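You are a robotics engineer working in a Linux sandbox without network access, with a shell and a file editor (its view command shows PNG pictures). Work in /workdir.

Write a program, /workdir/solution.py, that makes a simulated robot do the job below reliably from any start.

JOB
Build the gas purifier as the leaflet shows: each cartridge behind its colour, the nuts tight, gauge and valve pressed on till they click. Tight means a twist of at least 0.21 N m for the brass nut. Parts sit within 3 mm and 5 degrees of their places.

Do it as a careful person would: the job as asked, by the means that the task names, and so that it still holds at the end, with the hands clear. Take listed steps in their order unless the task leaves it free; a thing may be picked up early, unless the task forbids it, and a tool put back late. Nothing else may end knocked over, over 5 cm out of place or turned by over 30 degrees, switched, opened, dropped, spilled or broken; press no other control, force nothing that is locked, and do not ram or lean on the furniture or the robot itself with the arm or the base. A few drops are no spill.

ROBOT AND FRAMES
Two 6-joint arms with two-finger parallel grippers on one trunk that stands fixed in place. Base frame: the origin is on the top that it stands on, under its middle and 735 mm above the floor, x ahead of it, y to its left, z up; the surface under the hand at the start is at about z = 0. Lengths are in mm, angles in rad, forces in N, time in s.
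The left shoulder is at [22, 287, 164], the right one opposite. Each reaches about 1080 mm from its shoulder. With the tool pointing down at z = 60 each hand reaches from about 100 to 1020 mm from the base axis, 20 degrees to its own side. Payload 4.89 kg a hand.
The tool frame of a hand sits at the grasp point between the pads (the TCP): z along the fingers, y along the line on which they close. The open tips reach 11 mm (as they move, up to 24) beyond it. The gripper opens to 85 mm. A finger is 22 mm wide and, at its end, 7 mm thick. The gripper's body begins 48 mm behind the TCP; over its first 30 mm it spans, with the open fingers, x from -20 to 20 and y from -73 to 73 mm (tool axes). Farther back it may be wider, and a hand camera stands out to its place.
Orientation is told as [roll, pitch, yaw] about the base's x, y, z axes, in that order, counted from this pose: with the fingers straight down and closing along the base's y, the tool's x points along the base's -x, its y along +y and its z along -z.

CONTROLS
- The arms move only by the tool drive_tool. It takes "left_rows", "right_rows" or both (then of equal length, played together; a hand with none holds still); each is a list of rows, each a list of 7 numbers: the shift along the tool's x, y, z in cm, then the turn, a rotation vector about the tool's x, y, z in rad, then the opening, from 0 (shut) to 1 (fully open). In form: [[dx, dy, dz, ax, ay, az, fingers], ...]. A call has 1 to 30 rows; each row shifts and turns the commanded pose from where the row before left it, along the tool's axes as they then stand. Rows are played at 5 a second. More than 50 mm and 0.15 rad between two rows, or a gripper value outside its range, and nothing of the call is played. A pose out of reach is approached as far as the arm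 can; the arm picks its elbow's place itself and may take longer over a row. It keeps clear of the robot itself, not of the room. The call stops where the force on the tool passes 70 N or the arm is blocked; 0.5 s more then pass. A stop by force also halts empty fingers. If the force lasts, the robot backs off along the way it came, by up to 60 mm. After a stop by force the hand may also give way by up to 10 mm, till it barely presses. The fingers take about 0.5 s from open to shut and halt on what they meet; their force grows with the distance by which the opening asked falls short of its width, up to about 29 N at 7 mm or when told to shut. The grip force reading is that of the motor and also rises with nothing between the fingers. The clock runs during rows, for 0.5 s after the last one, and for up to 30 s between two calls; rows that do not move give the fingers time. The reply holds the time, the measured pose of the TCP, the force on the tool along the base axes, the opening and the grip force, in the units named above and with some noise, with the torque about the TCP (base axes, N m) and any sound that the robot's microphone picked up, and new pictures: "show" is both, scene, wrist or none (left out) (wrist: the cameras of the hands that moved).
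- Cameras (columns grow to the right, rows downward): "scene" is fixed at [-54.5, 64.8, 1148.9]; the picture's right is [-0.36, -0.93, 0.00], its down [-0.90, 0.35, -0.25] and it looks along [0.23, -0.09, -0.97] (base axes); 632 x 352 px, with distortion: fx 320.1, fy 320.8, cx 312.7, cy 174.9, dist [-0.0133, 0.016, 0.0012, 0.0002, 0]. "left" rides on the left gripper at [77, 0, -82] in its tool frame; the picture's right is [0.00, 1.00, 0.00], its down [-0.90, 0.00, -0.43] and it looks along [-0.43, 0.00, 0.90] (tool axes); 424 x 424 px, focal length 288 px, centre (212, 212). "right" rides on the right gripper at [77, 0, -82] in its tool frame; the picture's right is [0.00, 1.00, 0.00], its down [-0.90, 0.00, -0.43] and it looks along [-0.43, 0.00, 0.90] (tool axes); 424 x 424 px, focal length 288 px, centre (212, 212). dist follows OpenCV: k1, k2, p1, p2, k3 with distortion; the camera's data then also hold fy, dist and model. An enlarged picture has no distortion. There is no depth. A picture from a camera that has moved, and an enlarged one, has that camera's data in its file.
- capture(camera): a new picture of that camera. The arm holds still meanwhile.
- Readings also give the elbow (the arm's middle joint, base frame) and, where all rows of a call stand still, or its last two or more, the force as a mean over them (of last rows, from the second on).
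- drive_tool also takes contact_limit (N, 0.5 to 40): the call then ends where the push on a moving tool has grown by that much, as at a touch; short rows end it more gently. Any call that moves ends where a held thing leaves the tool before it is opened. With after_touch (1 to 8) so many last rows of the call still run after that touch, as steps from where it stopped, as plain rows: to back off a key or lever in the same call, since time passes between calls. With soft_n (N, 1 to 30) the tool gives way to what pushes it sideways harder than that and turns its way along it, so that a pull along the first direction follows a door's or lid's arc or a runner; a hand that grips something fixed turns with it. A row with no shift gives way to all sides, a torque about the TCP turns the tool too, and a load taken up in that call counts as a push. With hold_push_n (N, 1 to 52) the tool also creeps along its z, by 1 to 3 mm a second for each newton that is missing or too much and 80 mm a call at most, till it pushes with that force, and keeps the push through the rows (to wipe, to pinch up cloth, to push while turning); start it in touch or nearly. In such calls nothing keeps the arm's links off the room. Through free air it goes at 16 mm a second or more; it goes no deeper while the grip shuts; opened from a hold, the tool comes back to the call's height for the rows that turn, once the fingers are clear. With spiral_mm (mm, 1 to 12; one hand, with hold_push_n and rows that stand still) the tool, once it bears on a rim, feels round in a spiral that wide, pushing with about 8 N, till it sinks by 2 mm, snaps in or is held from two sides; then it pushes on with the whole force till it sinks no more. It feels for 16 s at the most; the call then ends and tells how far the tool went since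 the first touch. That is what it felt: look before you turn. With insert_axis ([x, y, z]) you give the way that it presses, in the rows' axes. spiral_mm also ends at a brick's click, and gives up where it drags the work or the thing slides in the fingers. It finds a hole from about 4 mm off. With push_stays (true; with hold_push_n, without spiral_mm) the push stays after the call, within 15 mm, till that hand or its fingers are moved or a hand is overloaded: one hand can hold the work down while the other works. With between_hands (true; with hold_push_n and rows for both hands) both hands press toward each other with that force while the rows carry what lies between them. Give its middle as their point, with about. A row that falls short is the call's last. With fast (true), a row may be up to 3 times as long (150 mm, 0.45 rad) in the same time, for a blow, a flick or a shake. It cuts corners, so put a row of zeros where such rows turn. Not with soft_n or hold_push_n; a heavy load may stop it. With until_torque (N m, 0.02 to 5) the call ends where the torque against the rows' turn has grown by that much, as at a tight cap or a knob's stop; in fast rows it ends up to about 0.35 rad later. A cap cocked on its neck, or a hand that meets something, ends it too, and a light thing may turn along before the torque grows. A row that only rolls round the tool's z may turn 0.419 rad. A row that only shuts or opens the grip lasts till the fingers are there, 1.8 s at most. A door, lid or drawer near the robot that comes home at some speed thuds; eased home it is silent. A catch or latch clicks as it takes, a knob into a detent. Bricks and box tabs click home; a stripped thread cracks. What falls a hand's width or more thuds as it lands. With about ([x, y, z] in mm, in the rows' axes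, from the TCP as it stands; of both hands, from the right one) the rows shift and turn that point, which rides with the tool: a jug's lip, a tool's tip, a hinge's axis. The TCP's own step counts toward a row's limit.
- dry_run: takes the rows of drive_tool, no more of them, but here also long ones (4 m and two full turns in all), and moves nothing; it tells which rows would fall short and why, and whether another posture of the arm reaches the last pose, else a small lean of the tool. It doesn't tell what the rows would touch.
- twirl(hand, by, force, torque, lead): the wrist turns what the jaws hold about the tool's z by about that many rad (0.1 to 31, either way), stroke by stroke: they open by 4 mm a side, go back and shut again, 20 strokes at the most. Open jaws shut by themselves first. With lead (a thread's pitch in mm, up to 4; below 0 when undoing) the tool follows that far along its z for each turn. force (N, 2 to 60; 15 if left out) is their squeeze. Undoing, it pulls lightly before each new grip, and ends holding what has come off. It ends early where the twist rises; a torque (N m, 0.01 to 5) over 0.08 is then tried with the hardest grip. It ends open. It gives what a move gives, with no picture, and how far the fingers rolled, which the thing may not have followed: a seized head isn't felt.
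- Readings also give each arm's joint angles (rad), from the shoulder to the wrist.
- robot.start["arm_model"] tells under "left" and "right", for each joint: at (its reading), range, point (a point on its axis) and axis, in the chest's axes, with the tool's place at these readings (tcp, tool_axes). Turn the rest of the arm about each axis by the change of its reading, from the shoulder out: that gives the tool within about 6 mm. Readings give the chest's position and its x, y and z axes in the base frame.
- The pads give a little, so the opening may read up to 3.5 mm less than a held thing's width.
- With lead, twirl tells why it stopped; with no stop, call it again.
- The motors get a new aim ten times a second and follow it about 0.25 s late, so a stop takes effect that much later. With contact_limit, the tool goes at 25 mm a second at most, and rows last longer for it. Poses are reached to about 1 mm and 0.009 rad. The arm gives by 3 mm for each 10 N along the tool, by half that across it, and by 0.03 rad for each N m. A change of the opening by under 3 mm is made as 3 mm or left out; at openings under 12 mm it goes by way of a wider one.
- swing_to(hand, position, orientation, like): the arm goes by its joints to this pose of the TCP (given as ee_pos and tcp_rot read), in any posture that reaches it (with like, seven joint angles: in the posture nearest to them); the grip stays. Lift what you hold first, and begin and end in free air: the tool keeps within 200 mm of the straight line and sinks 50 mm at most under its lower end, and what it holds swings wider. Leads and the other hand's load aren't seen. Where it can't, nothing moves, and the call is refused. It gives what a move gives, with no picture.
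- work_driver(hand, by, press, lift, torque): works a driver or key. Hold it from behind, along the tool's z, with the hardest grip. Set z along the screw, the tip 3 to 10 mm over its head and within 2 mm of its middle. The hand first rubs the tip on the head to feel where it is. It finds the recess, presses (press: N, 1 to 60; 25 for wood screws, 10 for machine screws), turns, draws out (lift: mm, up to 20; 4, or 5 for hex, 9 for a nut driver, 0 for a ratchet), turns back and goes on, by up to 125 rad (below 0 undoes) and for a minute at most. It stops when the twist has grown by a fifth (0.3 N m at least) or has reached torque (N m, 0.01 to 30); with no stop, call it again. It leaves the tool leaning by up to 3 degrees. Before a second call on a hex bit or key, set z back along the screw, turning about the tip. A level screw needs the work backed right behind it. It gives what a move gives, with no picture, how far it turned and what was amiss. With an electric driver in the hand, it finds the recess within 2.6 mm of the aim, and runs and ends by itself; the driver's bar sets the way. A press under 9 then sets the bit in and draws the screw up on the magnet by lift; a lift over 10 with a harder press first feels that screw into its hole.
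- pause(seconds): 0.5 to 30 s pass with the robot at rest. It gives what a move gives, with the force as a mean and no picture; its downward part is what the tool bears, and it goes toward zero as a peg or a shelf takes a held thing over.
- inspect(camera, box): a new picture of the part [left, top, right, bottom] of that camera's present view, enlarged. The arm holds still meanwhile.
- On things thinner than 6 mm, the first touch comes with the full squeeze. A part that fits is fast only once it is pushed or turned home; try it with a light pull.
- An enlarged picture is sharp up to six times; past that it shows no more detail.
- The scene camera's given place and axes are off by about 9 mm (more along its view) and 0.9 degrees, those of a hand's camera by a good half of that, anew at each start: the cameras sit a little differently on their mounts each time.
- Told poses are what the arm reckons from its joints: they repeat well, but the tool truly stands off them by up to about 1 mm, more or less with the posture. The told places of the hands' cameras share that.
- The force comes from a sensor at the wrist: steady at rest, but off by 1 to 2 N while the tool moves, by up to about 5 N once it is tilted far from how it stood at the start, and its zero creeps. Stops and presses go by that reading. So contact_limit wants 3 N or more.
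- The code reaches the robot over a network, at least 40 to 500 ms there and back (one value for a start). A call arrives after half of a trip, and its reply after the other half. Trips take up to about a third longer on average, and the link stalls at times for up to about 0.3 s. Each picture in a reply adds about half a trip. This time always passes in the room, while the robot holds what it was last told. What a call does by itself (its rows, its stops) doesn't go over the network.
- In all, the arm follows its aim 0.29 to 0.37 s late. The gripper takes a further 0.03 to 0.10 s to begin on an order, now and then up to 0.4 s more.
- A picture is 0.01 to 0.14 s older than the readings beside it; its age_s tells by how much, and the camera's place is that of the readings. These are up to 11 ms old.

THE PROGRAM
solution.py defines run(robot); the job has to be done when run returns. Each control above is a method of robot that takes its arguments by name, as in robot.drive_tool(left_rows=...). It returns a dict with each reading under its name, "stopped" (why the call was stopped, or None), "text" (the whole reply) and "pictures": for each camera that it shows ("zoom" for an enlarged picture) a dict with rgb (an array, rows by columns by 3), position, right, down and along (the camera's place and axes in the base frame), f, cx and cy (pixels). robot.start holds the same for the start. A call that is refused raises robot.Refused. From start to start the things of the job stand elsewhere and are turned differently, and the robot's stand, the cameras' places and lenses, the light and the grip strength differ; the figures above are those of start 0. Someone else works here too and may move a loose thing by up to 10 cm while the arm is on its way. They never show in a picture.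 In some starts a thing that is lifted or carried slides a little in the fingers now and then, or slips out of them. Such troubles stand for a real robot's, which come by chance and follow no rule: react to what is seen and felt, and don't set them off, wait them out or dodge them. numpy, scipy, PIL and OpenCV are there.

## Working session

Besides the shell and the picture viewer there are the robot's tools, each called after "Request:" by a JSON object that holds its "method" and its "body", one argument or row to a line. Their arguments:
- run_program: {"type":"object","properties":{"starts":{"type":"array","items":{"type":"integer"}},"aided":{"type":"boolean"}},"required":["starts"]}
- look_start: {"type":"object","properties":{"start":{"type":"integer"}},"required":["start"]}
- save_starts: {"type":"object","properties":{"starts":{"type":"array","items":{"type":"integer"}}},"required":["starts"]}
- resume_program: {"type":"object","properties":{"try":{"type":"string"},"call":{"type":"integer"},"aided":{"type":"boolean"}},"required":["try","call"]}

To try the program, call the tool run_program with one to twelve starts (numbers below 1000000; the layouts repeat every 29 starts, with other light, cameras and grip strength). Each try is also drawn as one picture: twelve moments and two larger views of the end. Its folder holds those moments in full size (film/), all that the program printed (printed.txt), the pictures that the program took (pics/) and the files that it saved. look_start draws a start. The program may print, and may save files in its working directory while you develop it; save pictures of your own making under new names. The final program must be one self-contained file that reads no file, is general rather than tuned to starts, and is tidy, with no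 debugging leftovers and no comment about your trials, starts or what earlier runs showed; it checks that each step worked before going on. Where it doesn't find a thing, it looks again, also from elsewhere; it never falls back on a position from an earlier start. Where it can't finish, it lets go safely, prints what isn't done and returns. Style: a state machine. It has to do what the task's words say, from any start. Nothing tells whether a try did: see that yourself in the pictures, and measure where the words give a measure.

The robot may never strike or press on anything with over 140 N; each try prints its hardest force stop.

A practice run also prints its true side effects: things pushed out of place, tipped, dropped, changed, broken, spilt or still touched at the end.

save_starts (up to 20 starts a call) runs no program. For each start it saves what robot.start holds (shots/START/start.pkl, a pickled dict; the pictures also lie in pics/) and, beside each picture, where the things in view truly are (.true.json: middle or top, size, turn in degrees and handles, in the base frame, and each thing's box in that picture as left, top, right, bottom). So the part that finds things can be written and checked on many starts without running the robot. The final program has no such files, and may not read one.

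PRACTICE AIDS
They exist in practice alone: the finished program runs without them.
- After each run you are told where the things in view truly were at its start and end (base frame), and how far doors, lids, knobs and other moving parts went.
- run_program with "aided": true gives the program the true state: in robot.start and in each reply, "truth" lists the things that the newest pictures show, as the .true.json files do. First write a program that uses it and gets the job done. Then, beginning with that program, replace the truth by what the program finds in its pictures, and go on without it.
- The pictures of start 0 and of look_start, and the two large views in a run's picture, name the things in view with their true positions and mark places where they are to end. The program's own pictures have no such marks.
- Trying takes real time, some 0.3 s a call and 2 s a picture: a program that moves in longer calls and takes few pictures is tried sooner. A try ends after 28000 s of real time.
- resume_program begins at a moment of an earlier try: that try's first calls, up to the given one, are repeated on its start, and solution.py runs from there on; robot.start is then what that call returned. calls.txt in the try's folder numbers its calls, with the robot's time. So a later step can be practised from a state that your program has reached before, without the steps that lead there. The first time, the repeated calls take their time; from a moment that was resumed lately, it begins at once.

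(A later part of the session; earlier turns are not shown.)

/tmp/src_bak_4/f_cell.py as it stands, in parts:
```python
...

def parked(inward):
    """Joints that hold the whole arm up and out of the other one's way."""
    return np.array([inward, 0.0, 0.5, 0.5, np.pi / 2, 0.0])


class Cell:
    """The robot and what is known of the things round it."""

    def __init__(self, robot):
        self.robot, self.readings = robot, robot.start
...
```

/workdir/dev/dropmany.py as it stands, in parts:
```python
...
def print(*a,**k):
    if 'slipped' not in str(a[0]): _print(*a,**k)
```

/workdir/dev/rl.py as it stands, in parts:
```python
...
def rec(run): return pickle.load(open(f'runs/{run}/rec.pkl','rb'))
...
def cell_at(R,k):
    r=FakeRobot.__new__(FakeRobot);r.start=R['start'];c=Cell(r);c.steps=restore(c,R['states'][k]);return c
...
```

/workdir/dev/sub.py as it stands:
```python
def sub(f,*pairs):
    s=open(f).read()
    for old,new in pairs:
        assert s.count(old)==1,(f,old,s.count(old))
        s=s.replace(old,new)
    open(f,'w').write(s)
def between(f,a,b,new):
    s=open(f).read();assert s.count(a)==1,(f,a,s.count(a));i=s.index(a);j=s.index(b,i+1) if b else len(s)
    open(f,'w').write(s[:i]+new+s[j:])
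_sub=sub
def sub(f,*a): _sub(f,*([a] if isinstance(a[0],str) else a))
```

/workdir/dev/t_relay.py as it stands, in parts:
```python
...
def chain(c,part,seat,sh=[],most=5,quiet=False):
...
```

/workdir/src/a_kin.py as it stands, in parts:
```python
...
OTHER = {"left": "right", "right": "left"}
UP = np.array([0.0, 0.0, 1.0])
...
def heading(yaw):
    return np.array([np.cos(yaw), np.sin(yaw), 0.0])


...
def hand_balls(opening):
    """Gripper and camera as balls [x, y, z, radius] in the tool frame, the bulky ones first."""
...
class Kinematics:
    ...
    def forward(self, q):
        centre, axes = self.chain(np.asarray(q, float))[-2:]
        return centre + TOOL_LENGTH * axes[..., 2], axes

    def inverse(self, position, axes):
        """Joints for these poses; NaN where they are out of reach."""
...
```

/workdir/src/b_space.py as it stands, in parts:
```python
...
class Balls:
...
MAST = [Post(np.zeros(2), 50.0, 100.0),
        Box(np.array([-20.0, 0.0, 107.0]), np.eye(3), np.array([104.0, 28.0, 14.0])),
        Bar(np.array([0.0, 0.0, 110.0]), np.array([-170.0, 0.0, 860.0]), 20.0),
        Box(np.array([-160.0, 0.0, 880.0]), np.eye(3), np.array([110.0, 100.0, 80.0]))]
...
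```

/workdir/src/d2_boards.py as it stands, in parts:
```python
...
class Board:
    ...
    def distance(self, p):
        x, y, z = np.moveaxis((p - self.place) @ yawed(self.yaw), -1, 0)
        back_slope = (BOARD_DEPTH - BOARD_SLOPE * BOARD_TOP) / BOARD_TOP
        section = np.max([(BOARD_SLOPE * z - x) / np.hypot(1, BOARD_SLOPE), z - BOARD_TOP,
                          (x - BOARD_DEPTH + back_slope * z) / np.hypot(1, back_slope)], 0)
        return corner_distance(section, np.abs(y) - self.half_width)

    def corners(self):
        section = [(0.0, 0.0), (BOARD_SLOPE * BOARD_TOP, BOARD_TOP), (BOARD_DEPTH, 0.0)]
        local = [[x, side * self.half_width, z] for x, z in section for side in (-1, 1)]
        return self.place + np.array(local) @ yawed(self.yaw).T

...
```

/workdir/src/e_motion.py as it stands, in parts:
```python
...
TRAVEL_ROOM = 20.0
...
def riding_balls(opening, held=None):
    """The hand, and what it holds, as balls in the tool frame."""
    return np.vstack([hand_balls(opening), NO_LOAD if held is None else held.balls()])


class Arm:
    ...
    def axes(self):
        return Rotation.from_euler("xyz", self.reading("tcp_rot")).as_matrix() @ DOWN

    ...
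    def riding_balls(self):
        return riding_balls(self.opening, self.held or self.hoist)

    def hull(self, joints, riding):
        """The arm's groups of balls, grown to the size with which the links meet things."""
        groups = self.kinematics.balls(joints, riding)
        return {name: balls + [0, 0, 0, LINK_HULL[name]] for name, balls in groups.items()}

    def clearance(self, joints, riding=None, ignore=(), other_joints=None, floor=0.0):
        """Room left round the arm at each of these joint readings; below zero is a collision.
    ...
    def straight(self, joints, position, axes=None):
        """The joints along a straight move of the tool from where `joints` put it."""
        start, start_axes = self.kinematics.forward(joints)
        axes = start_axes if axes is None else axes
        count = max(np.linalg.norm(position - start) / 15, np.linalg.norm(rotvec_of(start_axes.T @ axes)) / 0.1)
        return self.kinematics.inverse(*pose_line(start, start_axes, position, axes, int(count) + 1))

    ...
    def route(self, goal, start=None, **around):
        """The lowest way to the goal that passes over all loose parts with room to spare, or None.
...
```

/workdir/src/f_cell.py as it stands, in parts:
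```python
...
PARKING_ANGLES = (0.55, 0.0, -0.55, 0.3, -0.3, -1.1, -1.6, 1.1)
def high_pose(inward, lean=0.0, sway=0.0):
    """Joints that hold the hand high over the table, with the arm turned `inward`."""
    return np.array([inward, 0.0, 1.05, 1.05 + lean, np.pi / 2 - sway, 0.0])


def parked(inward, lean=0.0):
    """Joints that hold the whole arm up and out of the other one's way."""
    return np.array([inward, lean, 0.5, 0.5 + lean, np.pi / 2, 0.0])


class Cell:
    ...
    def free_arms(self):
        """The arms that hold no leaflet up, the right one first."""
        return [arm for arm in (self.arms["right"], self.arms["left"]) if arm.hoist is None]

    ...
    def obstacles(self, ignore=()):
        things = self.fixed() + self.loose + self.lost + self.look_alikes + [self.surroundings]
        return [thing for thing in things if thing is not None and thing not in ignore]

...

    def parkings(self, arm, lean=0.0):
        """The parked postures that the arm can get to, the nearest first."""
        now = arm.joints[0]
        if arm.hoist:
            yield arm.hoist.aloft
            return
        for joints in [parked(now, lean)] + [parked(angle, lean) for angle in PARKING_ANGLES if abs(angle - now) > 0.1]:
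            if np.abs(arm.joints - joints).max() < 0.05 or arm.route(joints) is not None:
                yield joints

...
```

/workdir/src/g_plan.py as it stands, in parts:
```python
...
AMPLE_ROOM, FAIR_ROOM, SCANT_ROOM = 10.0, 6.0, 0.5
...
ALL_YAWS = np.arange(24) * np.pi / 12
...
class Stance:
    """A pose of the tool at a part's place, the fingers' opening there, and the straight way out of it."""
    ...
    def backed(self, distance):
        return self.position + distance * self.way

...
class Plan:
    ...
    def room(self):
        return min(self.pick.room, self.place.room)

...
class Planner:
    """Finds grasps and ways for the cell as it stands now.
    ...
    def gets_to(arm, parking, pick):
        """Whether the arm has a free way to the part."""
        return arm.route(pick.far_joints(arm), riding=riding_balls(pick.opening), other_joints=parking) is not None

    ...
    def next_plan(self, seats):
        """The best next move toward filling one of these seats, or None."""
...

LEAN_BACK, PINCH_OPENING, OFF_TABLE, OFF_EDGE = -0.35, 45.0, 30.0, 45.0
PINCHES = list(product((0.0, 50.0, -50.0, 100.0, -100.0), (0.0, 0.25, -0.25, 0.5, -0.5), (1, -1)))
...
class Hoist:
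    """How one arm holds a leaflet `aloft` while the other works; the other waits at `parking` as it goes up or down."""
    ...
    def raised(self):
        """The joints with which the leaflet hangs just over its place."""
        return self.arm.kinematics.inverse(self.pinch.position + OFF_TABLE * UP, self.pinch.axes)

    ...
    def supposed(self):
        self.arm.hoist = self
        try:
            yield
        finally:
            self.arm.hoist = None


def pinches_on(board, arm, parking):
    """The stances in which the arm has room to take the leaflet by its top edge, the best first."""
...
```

View /workdir/v/a.png

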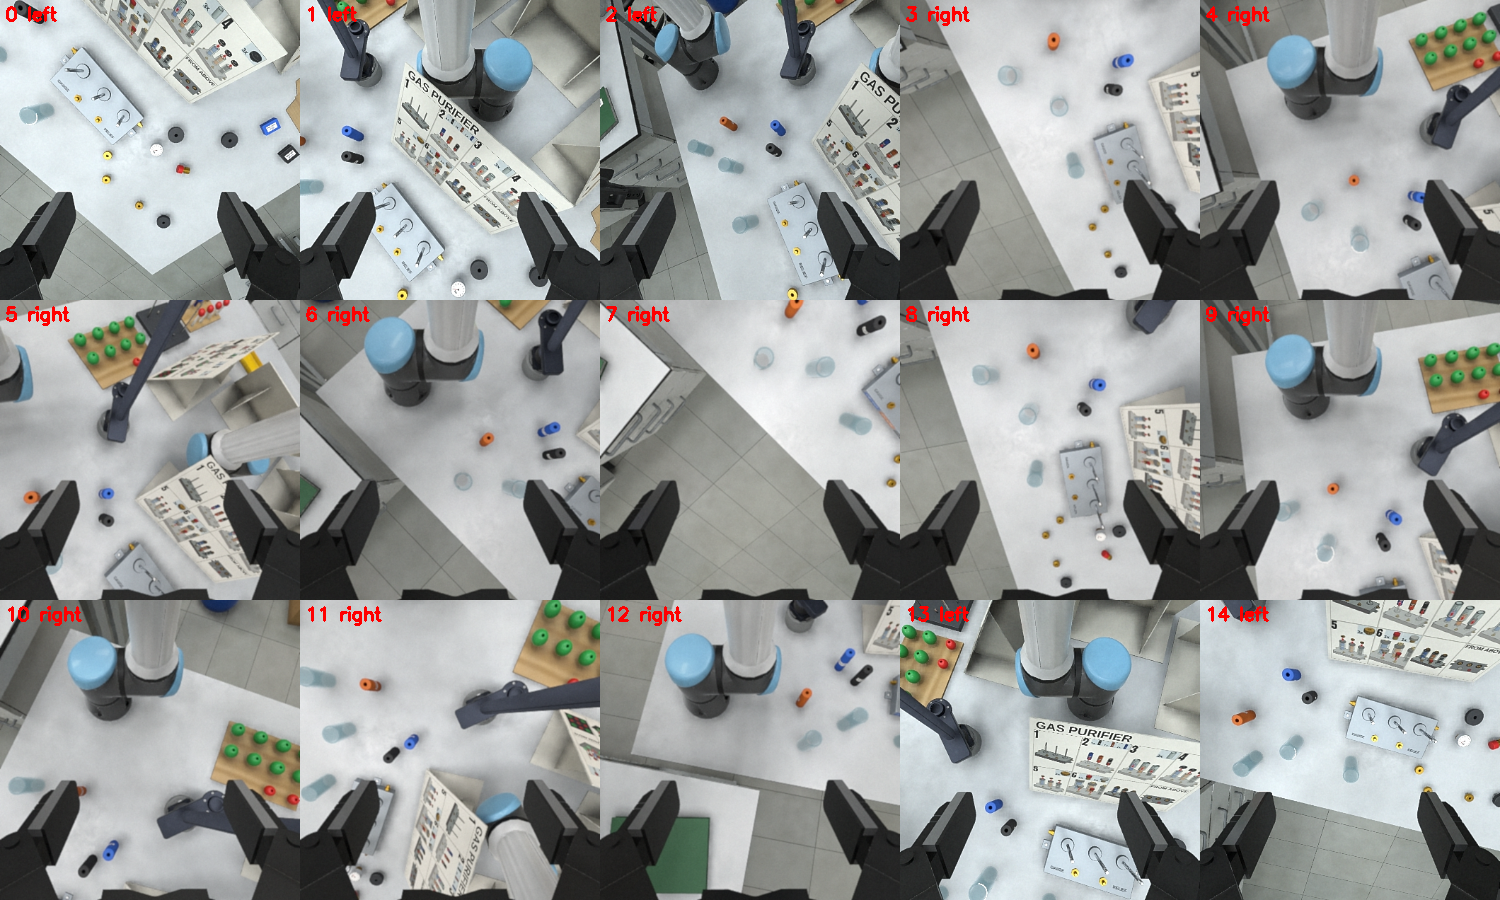

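```bash
cd /workdir && grep -l "leant\|touched\|brushed\|bumped" runs/0[2-4]*/log.txt | tr '\n' ' '; echo; grep -H "leant" runs/03*/log.txt runs/04*/log.txt | cut -c1-200; echo; cat runs/03*/log.txt runs/04*/log.txt | grep -o "\['.*'\]$" | sed 's/[0-9.]\+/N/g' | grep -v "cartridge\|lid\|nut\|valve\|gauge\|sleeve" | sort | uniq -c | sort -rn | head -20; for f in runs/034*/log.txt runs/04*/log.txt; do echo $f $(head -1 $f | grep -o "boards \[[^a-z]*\]"); done
```

```text
runs/027_start7/log.txt runs/028_start11/log.txt runs/028_start6/log.txt runs/037_start216/log.txt runs/041_start226/log.txt 
runs/037_start216/log.txt:     132 drive_tool 325.8 stopped in row 13 (left hand): the arm was blocked (forearm on something outside); the commanded pose is now the measured one ['the left forearm lea
runs/037_start216/log.txt:     138 drive_tool 346.5 stopped in row 14 (left hand): the arm was blocked (forearm on something outside); the commanded pose is now the measured one ['the left forearm lea
runs/037_start216/log.txt:     139 drive_tool 348.6  ['the left forearm leant on something, up to 14 N']
runs/037_start216/log.txt:     144 drive_tool 366.0 stopped in row 15 (left hand): the arm was blocked; the commanded pose is now the measured one ['the left forearm leant on something, up to 20 N']
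runs/037_start216/log.txt:     145 drive_tool 368.0  ['the left forearm leant on something, up to 7 N']
runs/037_start216/log.txt:     150 drive_tool 388.5 stopped in row 19 (left hand): the arm was blocked (forearm on something outside); the commanded pose is now the measured one ['the left forearm lea
runs/037_start216/log.txt:     151 drive_tool 391.4  ['the left forearm leant on something, up to 13 N']
runs/037_start216/log.txt:     157 drive_tool 412.2 stopped in row 14 (left hand): the arm was blocked; the commanded pose is now the measured one ['the left forearm leant on something, up to 19 N']
runs/037_start216/log.txt:     158 drive_tool 414.1  ['the left forearm leant on something, up to 10 N']
runs/037_start216/log.txt:     164 drive_tool 434.8 stopped in row 13 (left hand): the arm was blocked; the commanded pose is now the measured one ['the left forearm leant on something, up to 34 N']
runs/037_start216/log.txt:     165 drive_tool 436.7  ['the left forearm leant on something, up to 7 N']
runs/037_start216/log.txt:     170 drive_tool 456.3 stopped in row 14 (left hand): the arm was blocked (forearm on something outside); the commanded pose is now the measured one ['the left forearm lea
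runs/037_start216/log.txt:     171 drive_tool 458.4  ['the left forearm leant on something, up to 15 N']
runs/037_start216/log.txt:     176 drive_tool 477.4  ['the left forearm leant on something, up to 19 N']
runs/037_start216/log.txt:     234 drive_tool 678.8 stopped in row 13 (left hand): the arm was blocked; the commanded pose is now the measured one ['the left forearm leant on something, up to 18 N']
runs/037_start216/log.txt:     235 drive_tool 680.9  ['the left forearm leant on something, up to 12 N']
runs/037_start216/log.txt:     241 drive_tool 706.9 stopped in row 15 (left hand): the arm was blocked (forearm on something outside); the commanded pose is now the measured one ['the left forearm lea
runs/037_start216/log.txt:     247 drive_tool 727.0 stopped in row 16 (left hand): the arm was blocked (forearm on something outside); the commanded pose is now the measured one ['the left forearm lea
runs/037_start216/log.txt:     248 drive_tool 728.9  ['the left forearm leant on something, up to 14 N']
runs/037_start216/log.txt:     265 drive_tool 790.0 stopped in row 19 (left hand): the arm was blocked (forearm on something outside); the commanded pose is now the measured one ['the left forearm lea
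runs/037_start216/log.txt:     266 drive_tool 793.2  ['the left forearm leant on something, up to 10 N']
runs/037_start216/log.txt:     271 drive_tool 811.9 stopped in row 14 (left hand): the arm was blocked; the commanded pose is now the measured one ['the left forearm leant on something, up to 27 N']
runs/037_start216/log.txt:     272 drive_tool 813.9  ['the left forearm leant on something, up to 12 N']
runs/037_start216/log.txt:     288 drive_tool 880.6 stopped in row 23 (left hand): the arm was blocked (forearm on something outside); the commanded pose is now the measured one ['the left forearm lea
runs/041_start226/log.txt:     472 drive_tool 1261.8  ['the left forearm leant on something, up to 7 N']
runs/041_start226/log.txt:     474 drive_tool 1263.4 stopped in row 2 (left hand): the held thing left the tool; the commanded pose is now the measured one ['the left forearm leant on something, up to

    512 ['fingers rolled: N', 'strokes: N']
    124 ['heard: thud']
     73 ['heard: snap']
     25 ['the left forearm leant on something, up to N N']
     14 ['the right tool went since the first touch: [-N, -N, N]']
     12 ['heard: thud, thud']
      6 ['the right tool went since the first touch: [N, -N, N]']
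      5 ['the right tool went since the first touch: [-N, N, -N]']
      4 ['the right tool went since the first touch: [N, N, -N]']
      4 ['the right tool went since the first touch: [-N, N, N]']
      3 ['the right tool went since the first touch: [N, N, N]']
      3 ['the right tool went since the first touch: [N, -N, -N]']
      2 ['the right tool went since the first touch: [-N, -N, -N]']
      2 ['heard: thud, thud, thud']
      1 ['the left forearm leant on something, up to N N', 'heard: thud']
      1 ['right hand out of reach, approached as far as the arm can: row N (row N: the arm would meet the other arm; short by N mm and N rad)']
runs/034_start200/log.txt boards [([483.0, -129.0], 0.0)]
runs/034_start201/log.txt boards [([490.0, 11.0], 6.26)]
runs/034_start202/log.txt boards [([485.0, -154.0], 6.18)]
runs/034_start203/log.txt boards [([500.0, -94.0], 0.0)]
runs/034_start204/log.txt boards [([484.0, 5.0], 0.04)]
runs/034_start205/log.txt boards [([472.0, -133.0], 6.27)]
runs/034_start206/log.txt boards [([476.0, -141.0], 0.13)]
runs/034_start207/log.txt boards [([472.0, -171.0], 6.22)]
runs/034_start208/log.txt boards [([511.0, -23.0], 6.27)]
runs/034_start209/log.txt boards [([499.0, 42.0], 0.01)]
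runs/040_start0/log.txt boards [([500.0, -101.0], -0.01)]
runs/041_start226/log.txt boards [([353.0, 279.0], 2.49)]
runs/041_start228/log.txt boards [([473.0, -12.0], 6.21)]
runs/041_start232/log.txt boards [([501.0, -99.0], -0.0)]
runs/041_start239/log.txt boards [([485.0, -83.0], 0.02)]
runs/041_start242/log.txt boards [([454.0, 53.0], 6.1)]
runs/041_start244/log.txt boards [([491.0, -72.0], 0.11)]
runs/041_start250/log.txt boards [([460.0, -120.0], 0.05)]
runs/041_start255/log.txt boards [([348.0, 272.0], 2.5)]
runs/041_start256/log.txt boards [([438.0, -118.0], 0.07)]
runs/041_start284/log.txt boards [([348.0, 272.0], 2.5)]
```

```bash
cd /workdir && cat dev/t_relay.py | head -40; cat > dev/t_leaf5.py <<'EOF'
exec(open('dev/t_relay.py').read().split("if sys.argv[0]")[0])
np.set_printoptions(suppress=True,precision=2,linewidth=200)
R=rec('041_start284');c=cell_at(R,8);b=c.boards[0];r=c.arms['right'];l=c.arms['left']
print(vars(b),l.joints,r.joints,len(c.fitted),b.corners().round())
res=[]
for lift,bend,pitch,sway in product((0,-.2,-.35,-.5),(.35,.5,.7,.9),(0,.6,1.2,-0.6,-1.2),(0,-1.0,1.0)):
    q=np.array([.23,lift,bend,lift+bend-pitch,np.pi/2-sway,0])
    cen=l.kinematics.chain(q)[-2]-l.kinematics.foot;reach=cen@heading(l.kinematics.side*q[0])
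    if reach<70 or l.clearance(q,other_joints=parked(-.5))[0]<20: continue
    P=pinches_on(b,r,q)
    if P:
        p=P[0];h=Hoist(r,q,b,p)
        with h.supposed():
            Q=r.kinematics.inverse(p.position+np.array([30,80,130,180,230])[:,None]*UP,p.axes)
            cl=r.clearance(Q,other_joints=q)
        res.append((np.minimum(cl,40).sum(),q,reach,len(P),p.position,p.room,cl))
for x in sorted(res,key=lambda x:-x[0])[:20]: print(*x[1:])
EOF
python3 dev/t_leaf5.py
```

```text
"""python dev/t_relay.py RUN STATE x y : plans on until the part near (x,y) can be fitted"""
exec(open('dev/rl.py').read())
def chain(c,part,seat,sh=[],most=5,quiet=False):
    out=[]
    for n in range(most):
        t=time.time()
        for th in (0,1):
            P=Planner(c,sh,th);keep=c.loose
            pairs=[(part,seat)];p=best_of(P.fits(part,seat))
            if p is None or p.pick.room<AMPLE_ROOM:
                m=P.relay(part,seat)
                if m and (p is None or m.room>p.room+4): p=m
            p=p or best_of(P.clearings(pairs))
            if th==0 or (p and (plan is None or p.room>plan.room)): plan=p
            if plan and plan.room>=FAIR_ROOM: break
        if plan is None: return out+[f'NONE {time.time()-t:.0f}s'],False
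        if plan.seat: return out+[f'fit r{plan.room:.0f} {time.time()-t:.0f}s'],True
        new=plan.outcome.settled();c.loose=[q for q in c.loose if q is not plan.part]+[new]
        out.append(f"{'' if plan.part is part else 'CLEAR '}{plan.arm.name[0]} r{plan.room:.0f} {new.middle[:2].round().tolist()} z{new.axis[2]:.1f} {time.time()-t:.0f}s")
        if plan.part is part: part=new
        setq(c,plan.arm.name,plan.place.far_joints(plan.arm));setq(c,OTHER[plan.arm.name],plan.parking)
    return out+['LOOP'],False
if sys.argv[0].endswith('t_relay.py'):
    R=rec(sys.argv[1]);c=cell_at(R,int(sys.argv[2]))
    part=min(c.loose,key=lambda p:flat_distance(p.foot,[float(sys.argv[3]),float(sys.argv[4])]))
    seat=next(s for st in c.steps for s in st if s.kind is part.kind);print(part.kind.name,chain(c,part,seat))
{'place': array([347.74, 272.39,   0.  ]), 'yaw': np.float64(2.4971444484946503), 'half_width': 214.0} [ 0.14 -0.    0.51  0.51  1.57  0.01] [0.8  0.74 0.79 1.03 1.56 0.01] 7 [[476. 443.   0.]
 [219. 101.   0.]
 [368. 525. 265.]
 [111. 183. 265.]
 [322. 559.   0.]
 [ 65. 217.   0.]]
[ 0.23 -0.35  0.7   0.35  1.57  0.  ] 88.6843723539701 6 [212.57 311.43 257.87] 19.60176674679792 [ 12.     8.25 -22.96 -29.03   -inf]
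[ 0.23 -0.35  0.7   0.35  2.57  0.  ] 88.6843723539701 6 [212.57 311.43 257.87] 19.60176674679792 [ 12.     8.25 -22.96 -29.03   -inf]
[ 0.23 -0.35  0.7   0.35  0.57  0.  ] 88.6843723539701 6 [212.57 311.43 257.87] 19.60176674679792 [ 12.     8.25 -22.96 -29.03   -inf]
[ 0.23 -0.35  0.7  -0.25  1.57  0.  ] 71.21793384493793 6 [212.57 311.43 257.87] 19.60176674679792 [ 12.     8.25 -22.96 -29.03   -inf]
[ 0.23 -0.35  0.7  -0.25  2.57  0.  ] 71.21793384493793 6 [212.57 311.43 257.87] 19.60176674679792 [ 12.     8.25 -22.96 -29.03   -inf]
[ 0.23 -0.35  0.7  -0.25  0.57  0.  ] 71.21793384493793 6 [212.57 311.43 257.87] 19.60176674679792 [ 12.     8.25 -22.96 -29.03   -inf]
[ 0.23 -0.35  0.7   0.95  1.57  0.  ] 71.21793384493793 6 [212.57 311.43 257.87] 19.60176674679792 [ 12.     8.25 -22.96 -29.03   -inf]
[ 0.23 -0.35  0.7   0.95  2.57  0.  ] 71.21793384493793 6 [212.57 311.43 257.87] 19.60176674679792 [ 12.     8.25 -22.96 -29.03   -inf]
[ 0.23 -0.35  0.7   0.95  0.57  0.  ] 71.21793384493793 6 [212.57 311.43 257.87] 19.60176674679792 [ 12.     8.25 -22.96 -29.03   -inf]
[ 0.23 -0.35  0.9   0.55  1.57  0.  ] 159.1618255722516 6 [212.57 311.43 257.87] 19.60176674679792 [ 12.     8.25 -22.96 -47.54   -inf]
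[ 0.23 -0.35  0.9   0.55  2.57  0.  ] 159.1618255722516 6 [212.57 311.43 257.87] 19.60176674679792 [ 12.     8.25 -22.96 -29.03   -inf]
[ 0.23 -0.35  0.9   0.55  0.57  0.  ] 159.1618255722516 6 [212.57 311.43 257.87] 19.60176674679792 [ 12.     8.25 -22.96 -29.03   -inf]
[ 0.23 -0.35  0.9  -0.05  1.57  0.  ] 141.69538706321944 6 [212.57 311.43 257.87] 19.60176674679792 [ 12.     8.25 -22.96 -44.44   -inf]
[ 0.23 -0.35  0.9  -0.05  2.57  0.  ] 141.69538706321944 6 [212.57 311.43 257.87] 19.60176674679792 [ 12.     8.25 -22.96 -29.03   -inf]
[ 0.23 -0.35  0.9  -0.05  0.57  0.  ] 141.69538706321944 6 [212.57 311.43 257.87] 19.60176674679792 [ 12.     8.25 -22.96 -29.03   -inf]
[ 0.23 -0.35  0.9  -0.65  1.57  0.  ] 95.39760101991897 6 [212.57 311.43 257.87] 19.60176674679792 [ 12.     8.25 -22.96 -29.03   -inf]
[ 0.23 -0.35  0.9  -0.65  2.57  0.  ] 95.39760101991897 6 [212.57 311.43 257.87] 19.60176674679792 [ 12.     8.25 -22.96 -29.03   -inf]
[ 0.23 -0.35  0.9  -0.65  0.57  0.  ] 95.39760101991897 6 [212.57 311.43 257.87] 19.60176674679792 [ 12.     8.25 -22.96 -29.03   -inf]
[ 0.23 -0.35  0.9   1.15  1.57  0.  ] 141.69538706321944 6 [212.57 311.43 257.87] 19.60176674679792 [ 12.     8.25 -22.96 -29.03   -inf]
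[ 0.23 -0.35  0.9   1.15  2.57  0.  ] 141.69538706321944 6 [212.57 311.43 257.87] 19.60176674679792 [ 12.     8.25 -22.96 -29.03   -inf]
```

```bash
cd /workdir && cat > dev/t_leaf5.py <<'EOF'
exec(open('dev/t_relay.py').read().split("if sys.argv[0]")[0])
np.set_printoptions(suppress=True,precision=2,linewidth=200)
R=rec('041_start284');c=cell_at(R,8);b=c.boards[0];r=c.arms['right'];l=c.arms['left']
for q in ([.23,-.35,.75,.4,np.pi/2,0],[.23,-.5,1.0,.5,np.pi/2,0],[.23,-.2,.5,.3,np.pi/2,0],[.23,0,.5,.5,np.pi/2,0]):
    q=np.array(q);cen=l.kinematics.chain(q)[-2]-l.kinematics.foot;print(q,cen@heading(l.kinematics.side*q[0]),l.clearance(q,other_joints=parked(-.5)))
    for p in pinches_on(b,r,q):
        h=Hoist(r,q,b,p);res=[]
        with h.supposed():
            for dz,d,a in product((150,200,250),(0,60,120,180),np.arange(8)*np.pi/4):
                if d==0 and a: continue
                Q=r.straight(h.raised,p.position+dz*UP+d*heading(a))
                if np.isnan(Q).any(): continue
                cl=r.clearance(Q,other_joints=q);res.append((cl.min().round(),cl[-1].round(),dz,d,round(a,2)))
        print('  ',p.position,p.axes[:,2],p.room.round(),h.raised,sorted(res)[::-1][:3])
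EOF
python3 dev/t_leaf5.py | sed 's/np.float64//g'
```

```text
[ 0.23 -0.35  0.75  0.4   1.57  0.  ] 106.92042201642421 [40.]
   [212.57 311.43 257.87] [ 0.5  -0.07 -0.86] 20.0 [1.35 0.61 1.01 1.67 2.1  0.35] [((5.0), (7.0), 150, 60, (4.71)), ((4.0), (20.0), 200, 180, (4.71)), ((4.0), (4.0), 150, 120, (4.71))]
   [212.57 311.43 257.87] [ 0.5  -0.07 -0.86] 20.0 [ 1.35  0.61  1.01  1.67  2.1  -2.79] [((5.0), (7.0), 150, 60, (4.71)), ((4.0), (20.0), 200, 180, (4.71)), ((4.0), (4.0), 150, 120, (4.71))]
   [242.6  351.4  257.87] [ 0.61  0.14 -0.78] 16.0 [1.34 0.61 1.13 2.09 2.16 0.19] [((21.0), (23.0), 150, 60, (5.5)), ((21.0), (21.0), 150, 120, (4.71)), ((14.0), (32.0), 200, 180, (4.71))]
   [242.6  351.4  257.87] [ 0.61  0.14 -0.78] 16.0 [ 1.34  0.61  1.13  2.09  2.16 -2.96] [((21.0), (21.0), 150, 120, (4.71)), ((5.0), (7.0), 150, 60, (4.71)), ((-5.0), (-5.0), 200, 60, (4.71))]
   [182.53 271.46 257.87] [ 0.36 -0.27 -0.89] 12.0 [1.35 0.65 0.87 1.31 2.   0.47] [((5.0), (5.0), 150, 60, (4.71)), ((-7.0), (-7.0), 150, 120, (4.71)), ((-11.0), (14.0), 250, 180, (5.5))]
   [182.53 271.46 257.87] [ 0.36 -0.27 -0.89] 12.0 [ 1.35  0.65  0.87  1.31  2.   -2.68] [((5.0), (5.0), 150, 60, (4.71)), ((-7.0), (-7.0), 150, 120, (4.71)), ((-11.0), (14.0), 250, 180, (5.5))]
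[ 0.23 -0.5   1.    0.5   1.57  0.  ] 84.1789572260613 [37.42]Traceback (most recent call last):
  File "/workdir/dev/t_leaf5.py", line 14, in <module>
    print('  ',p.position,p.axes[:,2],p.room.round(),h.raised,sorted(res)[::-1][:3])
                                      ^^^^^^^^^^^^
AttributeError: 'float' object has no attribute 'round'
```

```bash
cd /workdir && cat > dev/t_leaf5.py <<'EOF'
exec(open('dev/t_relay.py').read().split("if sys.argv[0]")[0])
np.set_printoptions(suppress=True,precision=2,linewidth=200)
R=rec('041_start284');c=cell_at(R,8);b=c.boards[0];r=c.arms['right'];l=c.arms['left']
def why(arm,q,oq):
    g=arm.hull(q[None],arm.riding_balls());o=c.arms[OTHER[arm.name]];part=o.hull(oq,o.riding_balls());out=[]
    T=[(f'mast{i}',t) for i,t in enumerate(MAST)]+[('o_'+n,Balls(v)) for n,v in part.items()]+[(type(t).__name__,t) for t in c.obstacles()]
    G=dict(upper=g['upper'][:,3:],fore=g['fore'],wrist=g['wrist'],hand=g['hand'][:,:40],load=g['hand'][:,40:])
    for (n,t),(m,v) in product(T,G.items()):
        if v.shape[1]: out.append((round(float((t.distance(v[...,:3])-v[...,3]).min())),m,n))
    return sorted(out)[:3]
for q in ([.23,-.35,.75,.4,np.pi/2,0],[.23,-.5,1.0,.5,np.pi/2,0],[.5,-.35,.75,.4,np.pi/2,0],[.23,-.2,.5,.3,np.pi/2,0]):
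    q=np.array(q);print(q)
    for p in pinches_on(b,r,q):
        h=Hoist(r,q,b,p)
        if abs(h.raised[5])>2: continue
        with h.supposed():
            print('  ',p.position,p.axes[:,2],round(p.room),h.raised)
            for dz in (30,100,170): print('       ',dz,why(r,r.kinematics.inverse(p.position+dz*UP,p.axes),q))
EOF
python3 dev/t_leaf5.py | sed 's/np.float64//g'
```

```text
[ 0.23 -0.35  0.75  0.4   1.57  0.  ]
   [212.57 311.43 257.87] [ 0.5  -0.07 -0.86] 20 [1.35 0.61 1.01 1.67 2.1  0.35]
        30 [(29, 'load', 'o_post'), (35, 'wrist', 'o_upper'), (46, 'upper', 'mast2')]
        100 [(-6, 'load', 'o_shoulder'), (-3, 'load', 'o_upper'), (39, 'load', 'o_post')]
        170 [(-31, 'load', 'o_shoulder'), (-28, 'load', 'o_upper'), (-7, 'wrist', 'o_hand')]
   [242.6  351.4  257.87] [ 0.61  0.14 -0.78] 16 [1.34 0.61 1.13 2.09 2.16 0.19]
        30 [(28, 'wrist', 'o_upper'), (29, 'load', 'o_post'), (46, 'upper', 'mast2')]
        100 [(-6, 'load', 'o_shoulder'), (-3, 'load', 'o_upper'), (39, 'load', 'o_post')]
        170 [(-31, 'load', 'o_shoulder'), (-28, 'load', 'o_upper'), (17, 'wrist', 'o_hand')]
   [182.53 271.46 257.87] [ 0.36 -0.27 -0.89] 12 [1.35 0.65 0.87 1.31 2.   0.47]
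        30 [(29, 'load', 'o_post'), (35, 'upper', 'mast2'), (43, 'hand', 'o_upper')]
        100 [(-6, 'load', 'o_shoulder'), (-3, 'load', 'o_upper'), (24, 'upper', 'mast2')]Traceback (most recent call last):
  File "/workdir/dev/t_leaf5.py", line 18, in <module>
    for dz in (30,100,170): print('       ',dz,why(r,r.kinematics.inverse(p.position+dz*UP,p.axes),q))
                                               ~~~^^^^^^^^^^^^^^^^^^^^^^^^^^^^^^^^^^^^^^^^^^^^^^^^^^^
  File "/workdir/dev/t_leaf5.py", line 9, in why
    if v.shape[1]: out.append((round(float((t.distance(v[...,:3])-v[...,3]).min())),m,n))
                               ~~~~~^^^^^^^^^^^^^^^^^^^^^^^^^^^^^^^^^^^^^^^^^^^^^^^
ValueError: cannot convert float NaN to integer
```

```bash
cd /workdir && cat > /tmp/e2.py <<'EOF'
exec(open('dev/sub.py').read())
s=open('src/g_plan.py').read()
head=s[:s.index("LEAN_BACK, PINCH_OPENING")]
open('src/g_plan.py','w').write(head+'''PINCH_OPENING, OFF_TABLE, OFF_EDGE = 45.0, 30.0, 45.0
PINCHES = list(product((0.0, 50.0, -50.0, 100.0, -100.0), (0.0, 0.25, -0.25, 0.5, -0.5), (1, -1)))
LIFTS = np.array([rise * UP + far * heading(yaw)
                  for rise, far, yaw in product((150, 190, 230), (30, 80, 130, 180), ALL_YAWS[::2])])


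@dataclass(eq=False)
class Hoist:
    """How one arm holds a leaflet up while the other works; the other waits at `parking` as it goes up or down.

    From just over its place the leaflet goes straight to `lifted`, and from there to `aloft`."""
    arm: Arm
    parking: np.ndarray
    board: Board
    pinch: Stance
    lifted: np.ndarray = None
    aloft: np.ndarray = None
    room: float = 0.0

    def balls(self):
        balls = self.board.balls()
        return np.column_stack([(balls[:, :3] - self.pinch.position) @ self.pinch.axes, balls[:, 3]])

    @contextmanager
    def supposed(self):
        self.arm.hoist = self
        try:
            yield
        finally:
            self.arm.hoist = None


def pinches_on(board, arm, parking):
    """The stances in which the arm has room to take the leaflet by its top edge."""
    hand = hand_balls(PINCH_OPENING)
    for aside, slant, way in PINCHES:
        position, axes = board.pinch(aside, slant, way)
        pinch = Stance(position, axes, PINCH_OPENING, -board.pinch(aside, 0.0, way)[1][:, 2], OFF_EDGE, OFF_EDGE)
        joints = arm.kinematics.inverse(np.array([position, pinch.backed(pinch.far)]), axes)
        pinch.room = arm.clearance(joints, hand, [board], parking).min()
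        if pinch.room > AMPLE_ROOM and (board.distance(position + hand[:4, :3] @ axes.T) - hand[:4, 3]).min() > FAIR_ROOM:
            yield pinch


def hoist_by(arm, parking, board, pinch):
    """The hoist with this pinch that lifts the leaflet by the roomiest straight way."""
    hoist = Hoist(arm, parking, board, pinch)
    ways = np.linspace(pinch.position + OFF_TABLE * UP, pinch.position + LIFTS, 8, axis=1)
    joints = arm.kinematics.inverse(ways, pinch.axes)
    with hoist.supposed():
        rooms = arm.clearance(joints.reshape(-1, 6), other_joints=parking, floor=None).reshape(len(ways), -1)
    best = np.argmax(np.minimum(rooms.min(1), TRAVEL_ROOM) + 0.2 * rooms[:, -1])
    hoist.lifted, hoist.room = joints[best, -1], min(rooms[best].min(), pinch.room)
    return hoist


def hoists_of(cell, board, arm):
    """The ways for the arm to take the leaflet up level and hold it high on its own side, the roomiest first."""
    hoists = [hoist_by(arm, parking, board, pinch) for parking in cell.parkings(cell.arms[OTHER[arm.name]], reclined)
              for pinch in pinches_on(board, arm, parking)]
    for hoist in sorted(hoists, key=lambda hoist: -hoist.room):
        if hoist.room > FAIR_ROOM and Planner.gets_to(arm, hoist.parking, hoist.pinch):
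            _, lift, bend, fold, sway, roll = hoist.lifted
            hoist.aloft = np.append(high_pose(-0.55, fold - lift - bend)[:4], [sway, roll])
            with hoist.supposed():
                legs = arm.route(hoist.aloft, hoist.lifted, other_joints=hoist.parking)
            if legs is not None:
                yield hoist


def plan_hoist(cell, shunned, seats):
    """A way to hold a leaflet up after which the other arm can get on with these seats, or None."""
    for board, arm in product(cell.boards, cell.free_arms()):
        for hoist in islice(hoists_of(cell, board, arm), 2):
            with hoist.supposed():
                if Planner(cell, shunned).next_plan(seats):
                    return hoist
    return None
''')
sub('src/f_cell.py',
('''def parked(inward, lean=0.0):
    """Joints that hold the whole arm up and out of the other one's way."""
    return np.array([inward, lean, 0.5, 0.5 + lean, np.pi / 2, 0.0])
''','''def parked(inward):
    """Joints that hold the whole arm up and out of the other one's way."""
    return np.array([inward, 0.0, 0.5, 0.5, np.pi / 2, 0.0])


def reclined(inward):
    """The same with the upper arm leaning back, so that the other hand can come close."""
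    return np.array([inward, -0.35, 0.75, 0.4, np.pi / 2, 0.0])
'''),
("def parkings(self, arm, lean=0.0):","def parkings(self, arm, posture=parked):"),
("[parked(now, lean)] + [parked(angle, lean) for angle in PARKING_ANGLES if abs(angle - now) > 0.1]:","[posture(now)] + [posture(angle) for angle in PARKING_ANGLES if abs(angle - now) > 0.1]:"))
EOF
python3 /tmp/e2.py; cat > dev/t_leaf6.py <<'EOF'
exec(open('dev/t_relay.py').read().split("if sys.argv[0]")[0])
np.set_printoptions(suppress=True,precision=2,linewidth=200)
rg=np.random.default_rng(0)
for run,k in (('041_start284',8),('041_start255',8),('041_start226',10)):
    c=cell_at(rec(run),k);b=c.boards[0];r=c.arms['right'];l=c.arms['left'];t=time.time();print(run,l.joints,[q[0] for q in c.parkings(l,reclined)])
    for h in islice(hoists_of(c,b,r),4):
        with h.supposed():
            legs=r.route(h.aloft,h.lifted,other_joints=h.parking);Q=np.vstack(legs)
            ok=[(r.route(h.aloft+rg.normal(0,.008,6),h.lifted+rg.normal(0,.008,6),other_joints=h.parking+rg.normal(0,.01,6)) is not None,r.route(h.lifted+rg.normal(0,.008,6),h.aloft+rg.normal(0,.008,6),other_joints=h.parking+rg.normal(0,.01,6)) is not None) for _ in range(4)]
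            print('  ',h.parking[0].round(2),h.pinch.position.round(),round(h.pinch.room),round(h.room),r.kinematics.forward(h.lifted)[0]-h.pinch.position,h.aloft,[len(l) for l in legs],r.clearance(Q,other_joints=h.parking).min().round(),np.mean(ok,0),round(time.time()-t))
EOF
python3 dev/t_leaf6.py | sed 's/np.float64//g'
```

```text
041_start284 [ 0.14 -0.    0.51  0.51  1.57  0.01] [(0.143), (0.3)]
   0.14 [213. 311. 258.] 12 12 [  -0. -180.  190.] [-0.55  0.    1.05  1.14  2.09  0.27] [23, 70] 33.0 [1. 1.] 10
   0.14 [213. 311. 258.] 12 12 [  -0. -180.  190.] [-0.55  0.    1.05  1.14  2.09 -2.88] [52, 41] 25.0 [1. 1.] 11
   0.14 [183. 271. 258.] 17 10 [   0. -180.  190.] [-0.55  0.    1.05  0.88  2.01  0.39] [23, 70] 10.0 [0.75 1.  ] 15
   0.14 [183. 271. 258.] 20 10 [   0. -180.  190.] [-0.55  0.    1.05  0.88  2.01 -2.75] [37, 55] 10.0 [1. 1.] 18
041_start255 [0.14 0.   0.5  0.5  1.57 0.01] [(0.14), (0.3)]
   0.14 [213. 311. 258.] 12 12 [  -0. -180.  190.] [-0.55  0.    1.05  1.15  2.09  0.26] [22, 70] 33.0 [1. 1.] 8
   0.14 [213. 311. 258.] 12 12 [  -0. -180.  190.] [-0.55  0.    1.05  1.15  2.09 -2.88] [52, 41] 25.0 [1. 1.] 10
   0.14 [183. 271. 258.] 18 11 [  -0. -180.  190.] [-0.55  0.    1.05  0.88  2.01  0.39] [22, 70] 11.0 [0.75 1.  ] 14
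   0.14 [183. 271. 258.] 20 11 [  -0. -180.  190.] [-0.55  0.    1.05  0.88  2.01 -2.76] [37, 55] 11.0 [1. 1.] 18
041_start226 [0.22 0.01 0.49 0.49 1.57 0.01] [(0.218)]
   0.22 [248. 358. 258.] 16 14 [  -0. -130.  150.] [-0.55  0.    1.05  1.42  2.14 -3.01] [1, 37, 55] 4.0 [0.25 0.  ] 7
```

```bash
cd /workdir && cat > dev/t_leaf7.py <<'EOF'
exec(open('dev/t_relay.py').read().split("if sys.argv[0]")[0])
exec('def why'+open('dev/t_leaf5.py').read().split('def why')[1].split('for q in ([')[0])
np.set_printoptions(suppress=True,precision=2,linewidth=200)
c=cell_at(rec('041_start226'),10);b=c.boards[0];r=c.arms['right'];l=c.arms['left'];print(vars(b))
for parking in c.parkings(l,reclined):
    for p in pinches_on(b,r,parking):
        h=hoist_by(r,parking,b,p)
        with h.supposed():
            print(p.position.round(),p.axes[:,2],round(p.room),round(h.room),r.kinematics.forward(h.lifted)[0]-p.position,h.lifted,Planner.gets_to(r,parking,p),why(r,h.lifted,parking))
EOF
python3 dev/t_leaf7.py | sed 's/np.float64//g'
```

```text
{'place': array([352.79, 278.93,   0.  ]), 'yaw': (2.49244298764067), 'half_width': 214.0}
[248. 358. 258.] [ 0.61  0.14 -0.78] 16 16 [ 40.   -69.28 150.  ] [1.25 0.44 1.1  1.94 2.13 0.09] True [(18, 'wrist', 'o_hand'), (19, 'load', 'Part'), (25, 'load', 'Part')]
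[248. 358. 258.] [ 0.61  0.14 -0.78] 16 14 [  -0. -130.  150.] [ 1.28  0.28  1.33  1.98  2.14 -3.01] True [(14, 'load', 'Part'), (21, 'load', 'Part'), (24, 'wrist', 'o_hand')]
[218. 319. 258.] [ 0.5  -0.07 -0.86] 25 11 [  0. -80. 150.] [1.32 0.43 0.99 1.49 2.1  0.32] True [(11, 'wrist', 'o_hand'), (17, 'load', 'o_shoulder'), (20, 'load', 'o_upper')]
[218. 319. 258.] [ 0.5  -0.07 -0.86] 25 11 [  0. -80. 150.] [ 1.32  0.43  0.99  1.49  2.1  -2.82] True [(11, 'wrist', 'o_hand'), (17, 'load', 'o_shoulder'), (20, 'load', 'o_upper')]
[188. 279. 258.] [ 0.36 -0.27 -0.89] 14 1 [  0. -80. 150.] [1.32 0.48 0.83 1.11 2.   0.44] True [(1, 'wrist', 'o_hand'), (17, 'load', 'o_shoulder'), (20, 'load', 'o_upper')]
[188. 279. 258.] [ 0.36 -0.27 -0.89] 14 1 [  0. -80. 150.] [ 1.32  0.48  0.83  1.11  2.   -2.7 ] True [(1, 'wrist', 'o_hand'), (17, 'load', 'o_shoulder'), (20, 'load', 'o_upper')]
```

```bash
cd /workdir && python3 - <<'EOF'
exec(open('dev/sub.py').read())
sub('src/f_cell.py',("np.array([inward, -0.35, 0.75, 0.4, np.pi / 2, 0.0])","np.array([inward, -0.35, 0.7, 0.35, np.pi / 2 + 0.9, 0.0])"),
("The same with the upper arm leaning back, so that","The same with the upper arm leaning back and the hand outward, so that"))
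sub('src/g_plan.py',("product((150, 190, 230), (30, 80, 130, 180), ALL_YAWS[::2])","product((180, 210, 240), (50, 100, 150, 200), ALL_YAWS)"))
EOF
python3 dev/t_leaf7.py | sed 's/np.float64//g';python3 dev/t_leaf6.py | sed 's/np.float64//g'
```

```text
{'place': array([352.79, 278.93,   0.  ]), 'yaw': (2.49244298764067), 'half_width': 214.0}
[248. 358. 258.] [ 0.61  0.14 -0.78] 16 16 [ 50.  -86.6 210. ] [1.23 0.42 0.99 1.81 2.12 0.07] True [(49, 'load', 'Post'), (51, 'load', 'Part'), (56, 'load', 'Post')]
[248. 358. 258.] [ 0.61  0.14 -0.78] 16 12 [  -0. -100.  180.] [ 1.3   0.35  1.14  1.86  2.15 -3.  ] True [(28, 'load', 'o_shoulder'), (31, 'load', 'o_upper'), (44, 'load', 'Part')]
[218. 319. 258.] [ 0.5  -0.07 -0.86] 25 21 [ 50.  -86.6 210. ] [1.24 0.46 0.8  1.37 2.09 0.23] True [(49, 'load', 'Post'), (51, 'load', 'Part'), (56, 'load', 'Post')]
[218. 319. 258.] [ 0.5  -0.07 -0.86] 25 21 [ 50.  -86.6 210. ] [ 1.24  0.46  0.8   1.37  2.09 -2.91] True [(49, 'load', 'Post'), (51, 'load', 'Part'), (56, 'load', 'Post')]
[188. 279. 258.] [ 0.36 -0.27 -0.89] 14 14 [ 50.  -86.6 210. ] [1.24 0.54 0.57 0.96 2.02 0.36] True [(49, 'load', 'Post'), (51, 'load', 'Part'), (56, 'load', 'Post')]
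[188. 279. 258.] [ 0.36 -0.27 -0.89] 14 14 [ 50.  -86.6 210. ] [ 1.24  0.54  0.57  0.96  2.02 -2.79] True [(49, 'load', 'Post'), (51, 'load', 'Part'), (56, 'load', 'Post')]
041_start284 [ 0.14 -0.    0.51  0.51  1.57  0.01] [(0.143), (0.3)]
   0.3 [213. 311. 258.] 32 26 [ 25.88 -96.59 210.  ] [-0.55  0.    1.05  1.14  2.09  0.26] [22, 70] 40.0 [1. 1.] 14
   0.3 [213. 311. 258.] 32 26 [ 25.88 -96.59 210.  ] [-0.55  0.    1.05  1.14  2.09 -2.88] [52, 41] 40.0 [1. 1.] 15
   0.3 [243. 351. 258.] 26 26 [ 25.88 -96.59 210.  ] [-0.55  0.    1.05  1.44  2.14  0.1 ] [8, 91] 40.0 [1. 1.] 16
   0.3 [243. 351. 258.] 26 22 [  -0. -100.  180.] [-0.55  0.    1.05  1.42  2.15 -3.  ] [10, 93] 40.0 [1. 1.] 17
041_start255 [0.14 0.   0.5  0.5  1.57 0.01] [(0.14), (0.3)]
   0.3 [213. 311. 258.] 33 27 [ 25.88 -96.59 210.  ] [-0.55  0.    1.05  1.15  2.09  0.26] [22, 70] 40.0 [1. 1.] 15
   0.3 [213. 311. 258.] 33 27 [ 25.88 -96.59 210.  ] [-0.55  0.    1.05  1.15  2.09 -2.88] [52, 41] 40.0 [1. 1.] 17
   0.3 [243. 351. 258.] 26 26 [ 25.88 -96.59 210.  ] [-0.55  0.    1.05  1.44  2.13  0.1 ] [8, 91] 40.0 [1. 1.] 18
   0.3 [243. 351. 258.] 26 23 [  -0. -100.  180.] [-0.55  0.    1.05  1.42  2.15 -3.  ] [10, 93] 40.0 [1. 1.] 20
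041_start226 [0.22 0.01 0.49 0.49 1.57 0.01] [(0.218)]
   0.22 [218. 319. 258.] 25 21 [ 50.  -86.6 210. ] [-0.55  0.    1.05  1.16  2.09  0.23] [22, 69] 40.0 [1. 1.] 9
   0.22 [218. 319. 258.] 25 21 [ 50.  -86.6 210. ] [-0.55  0.    1.05  1.16  2.09 -2.91] [51, 40] 40.0 [1. 1.] 10
   0.22 [248. 358. 258.] 16 16 [ 50.  -86.6 210. ] [-0.55  0.    1.05  1.46  2.12  0.07] [8, 90] 40.0 [1. 1.] 11
   0.22 [188. 279. 258.] 14 14 [ 50.  -86.6 210. ] [-0.55  0.    1.05  0.89  2.02  0.36] [22, 69] 12.0 [1. 1.] 12
```

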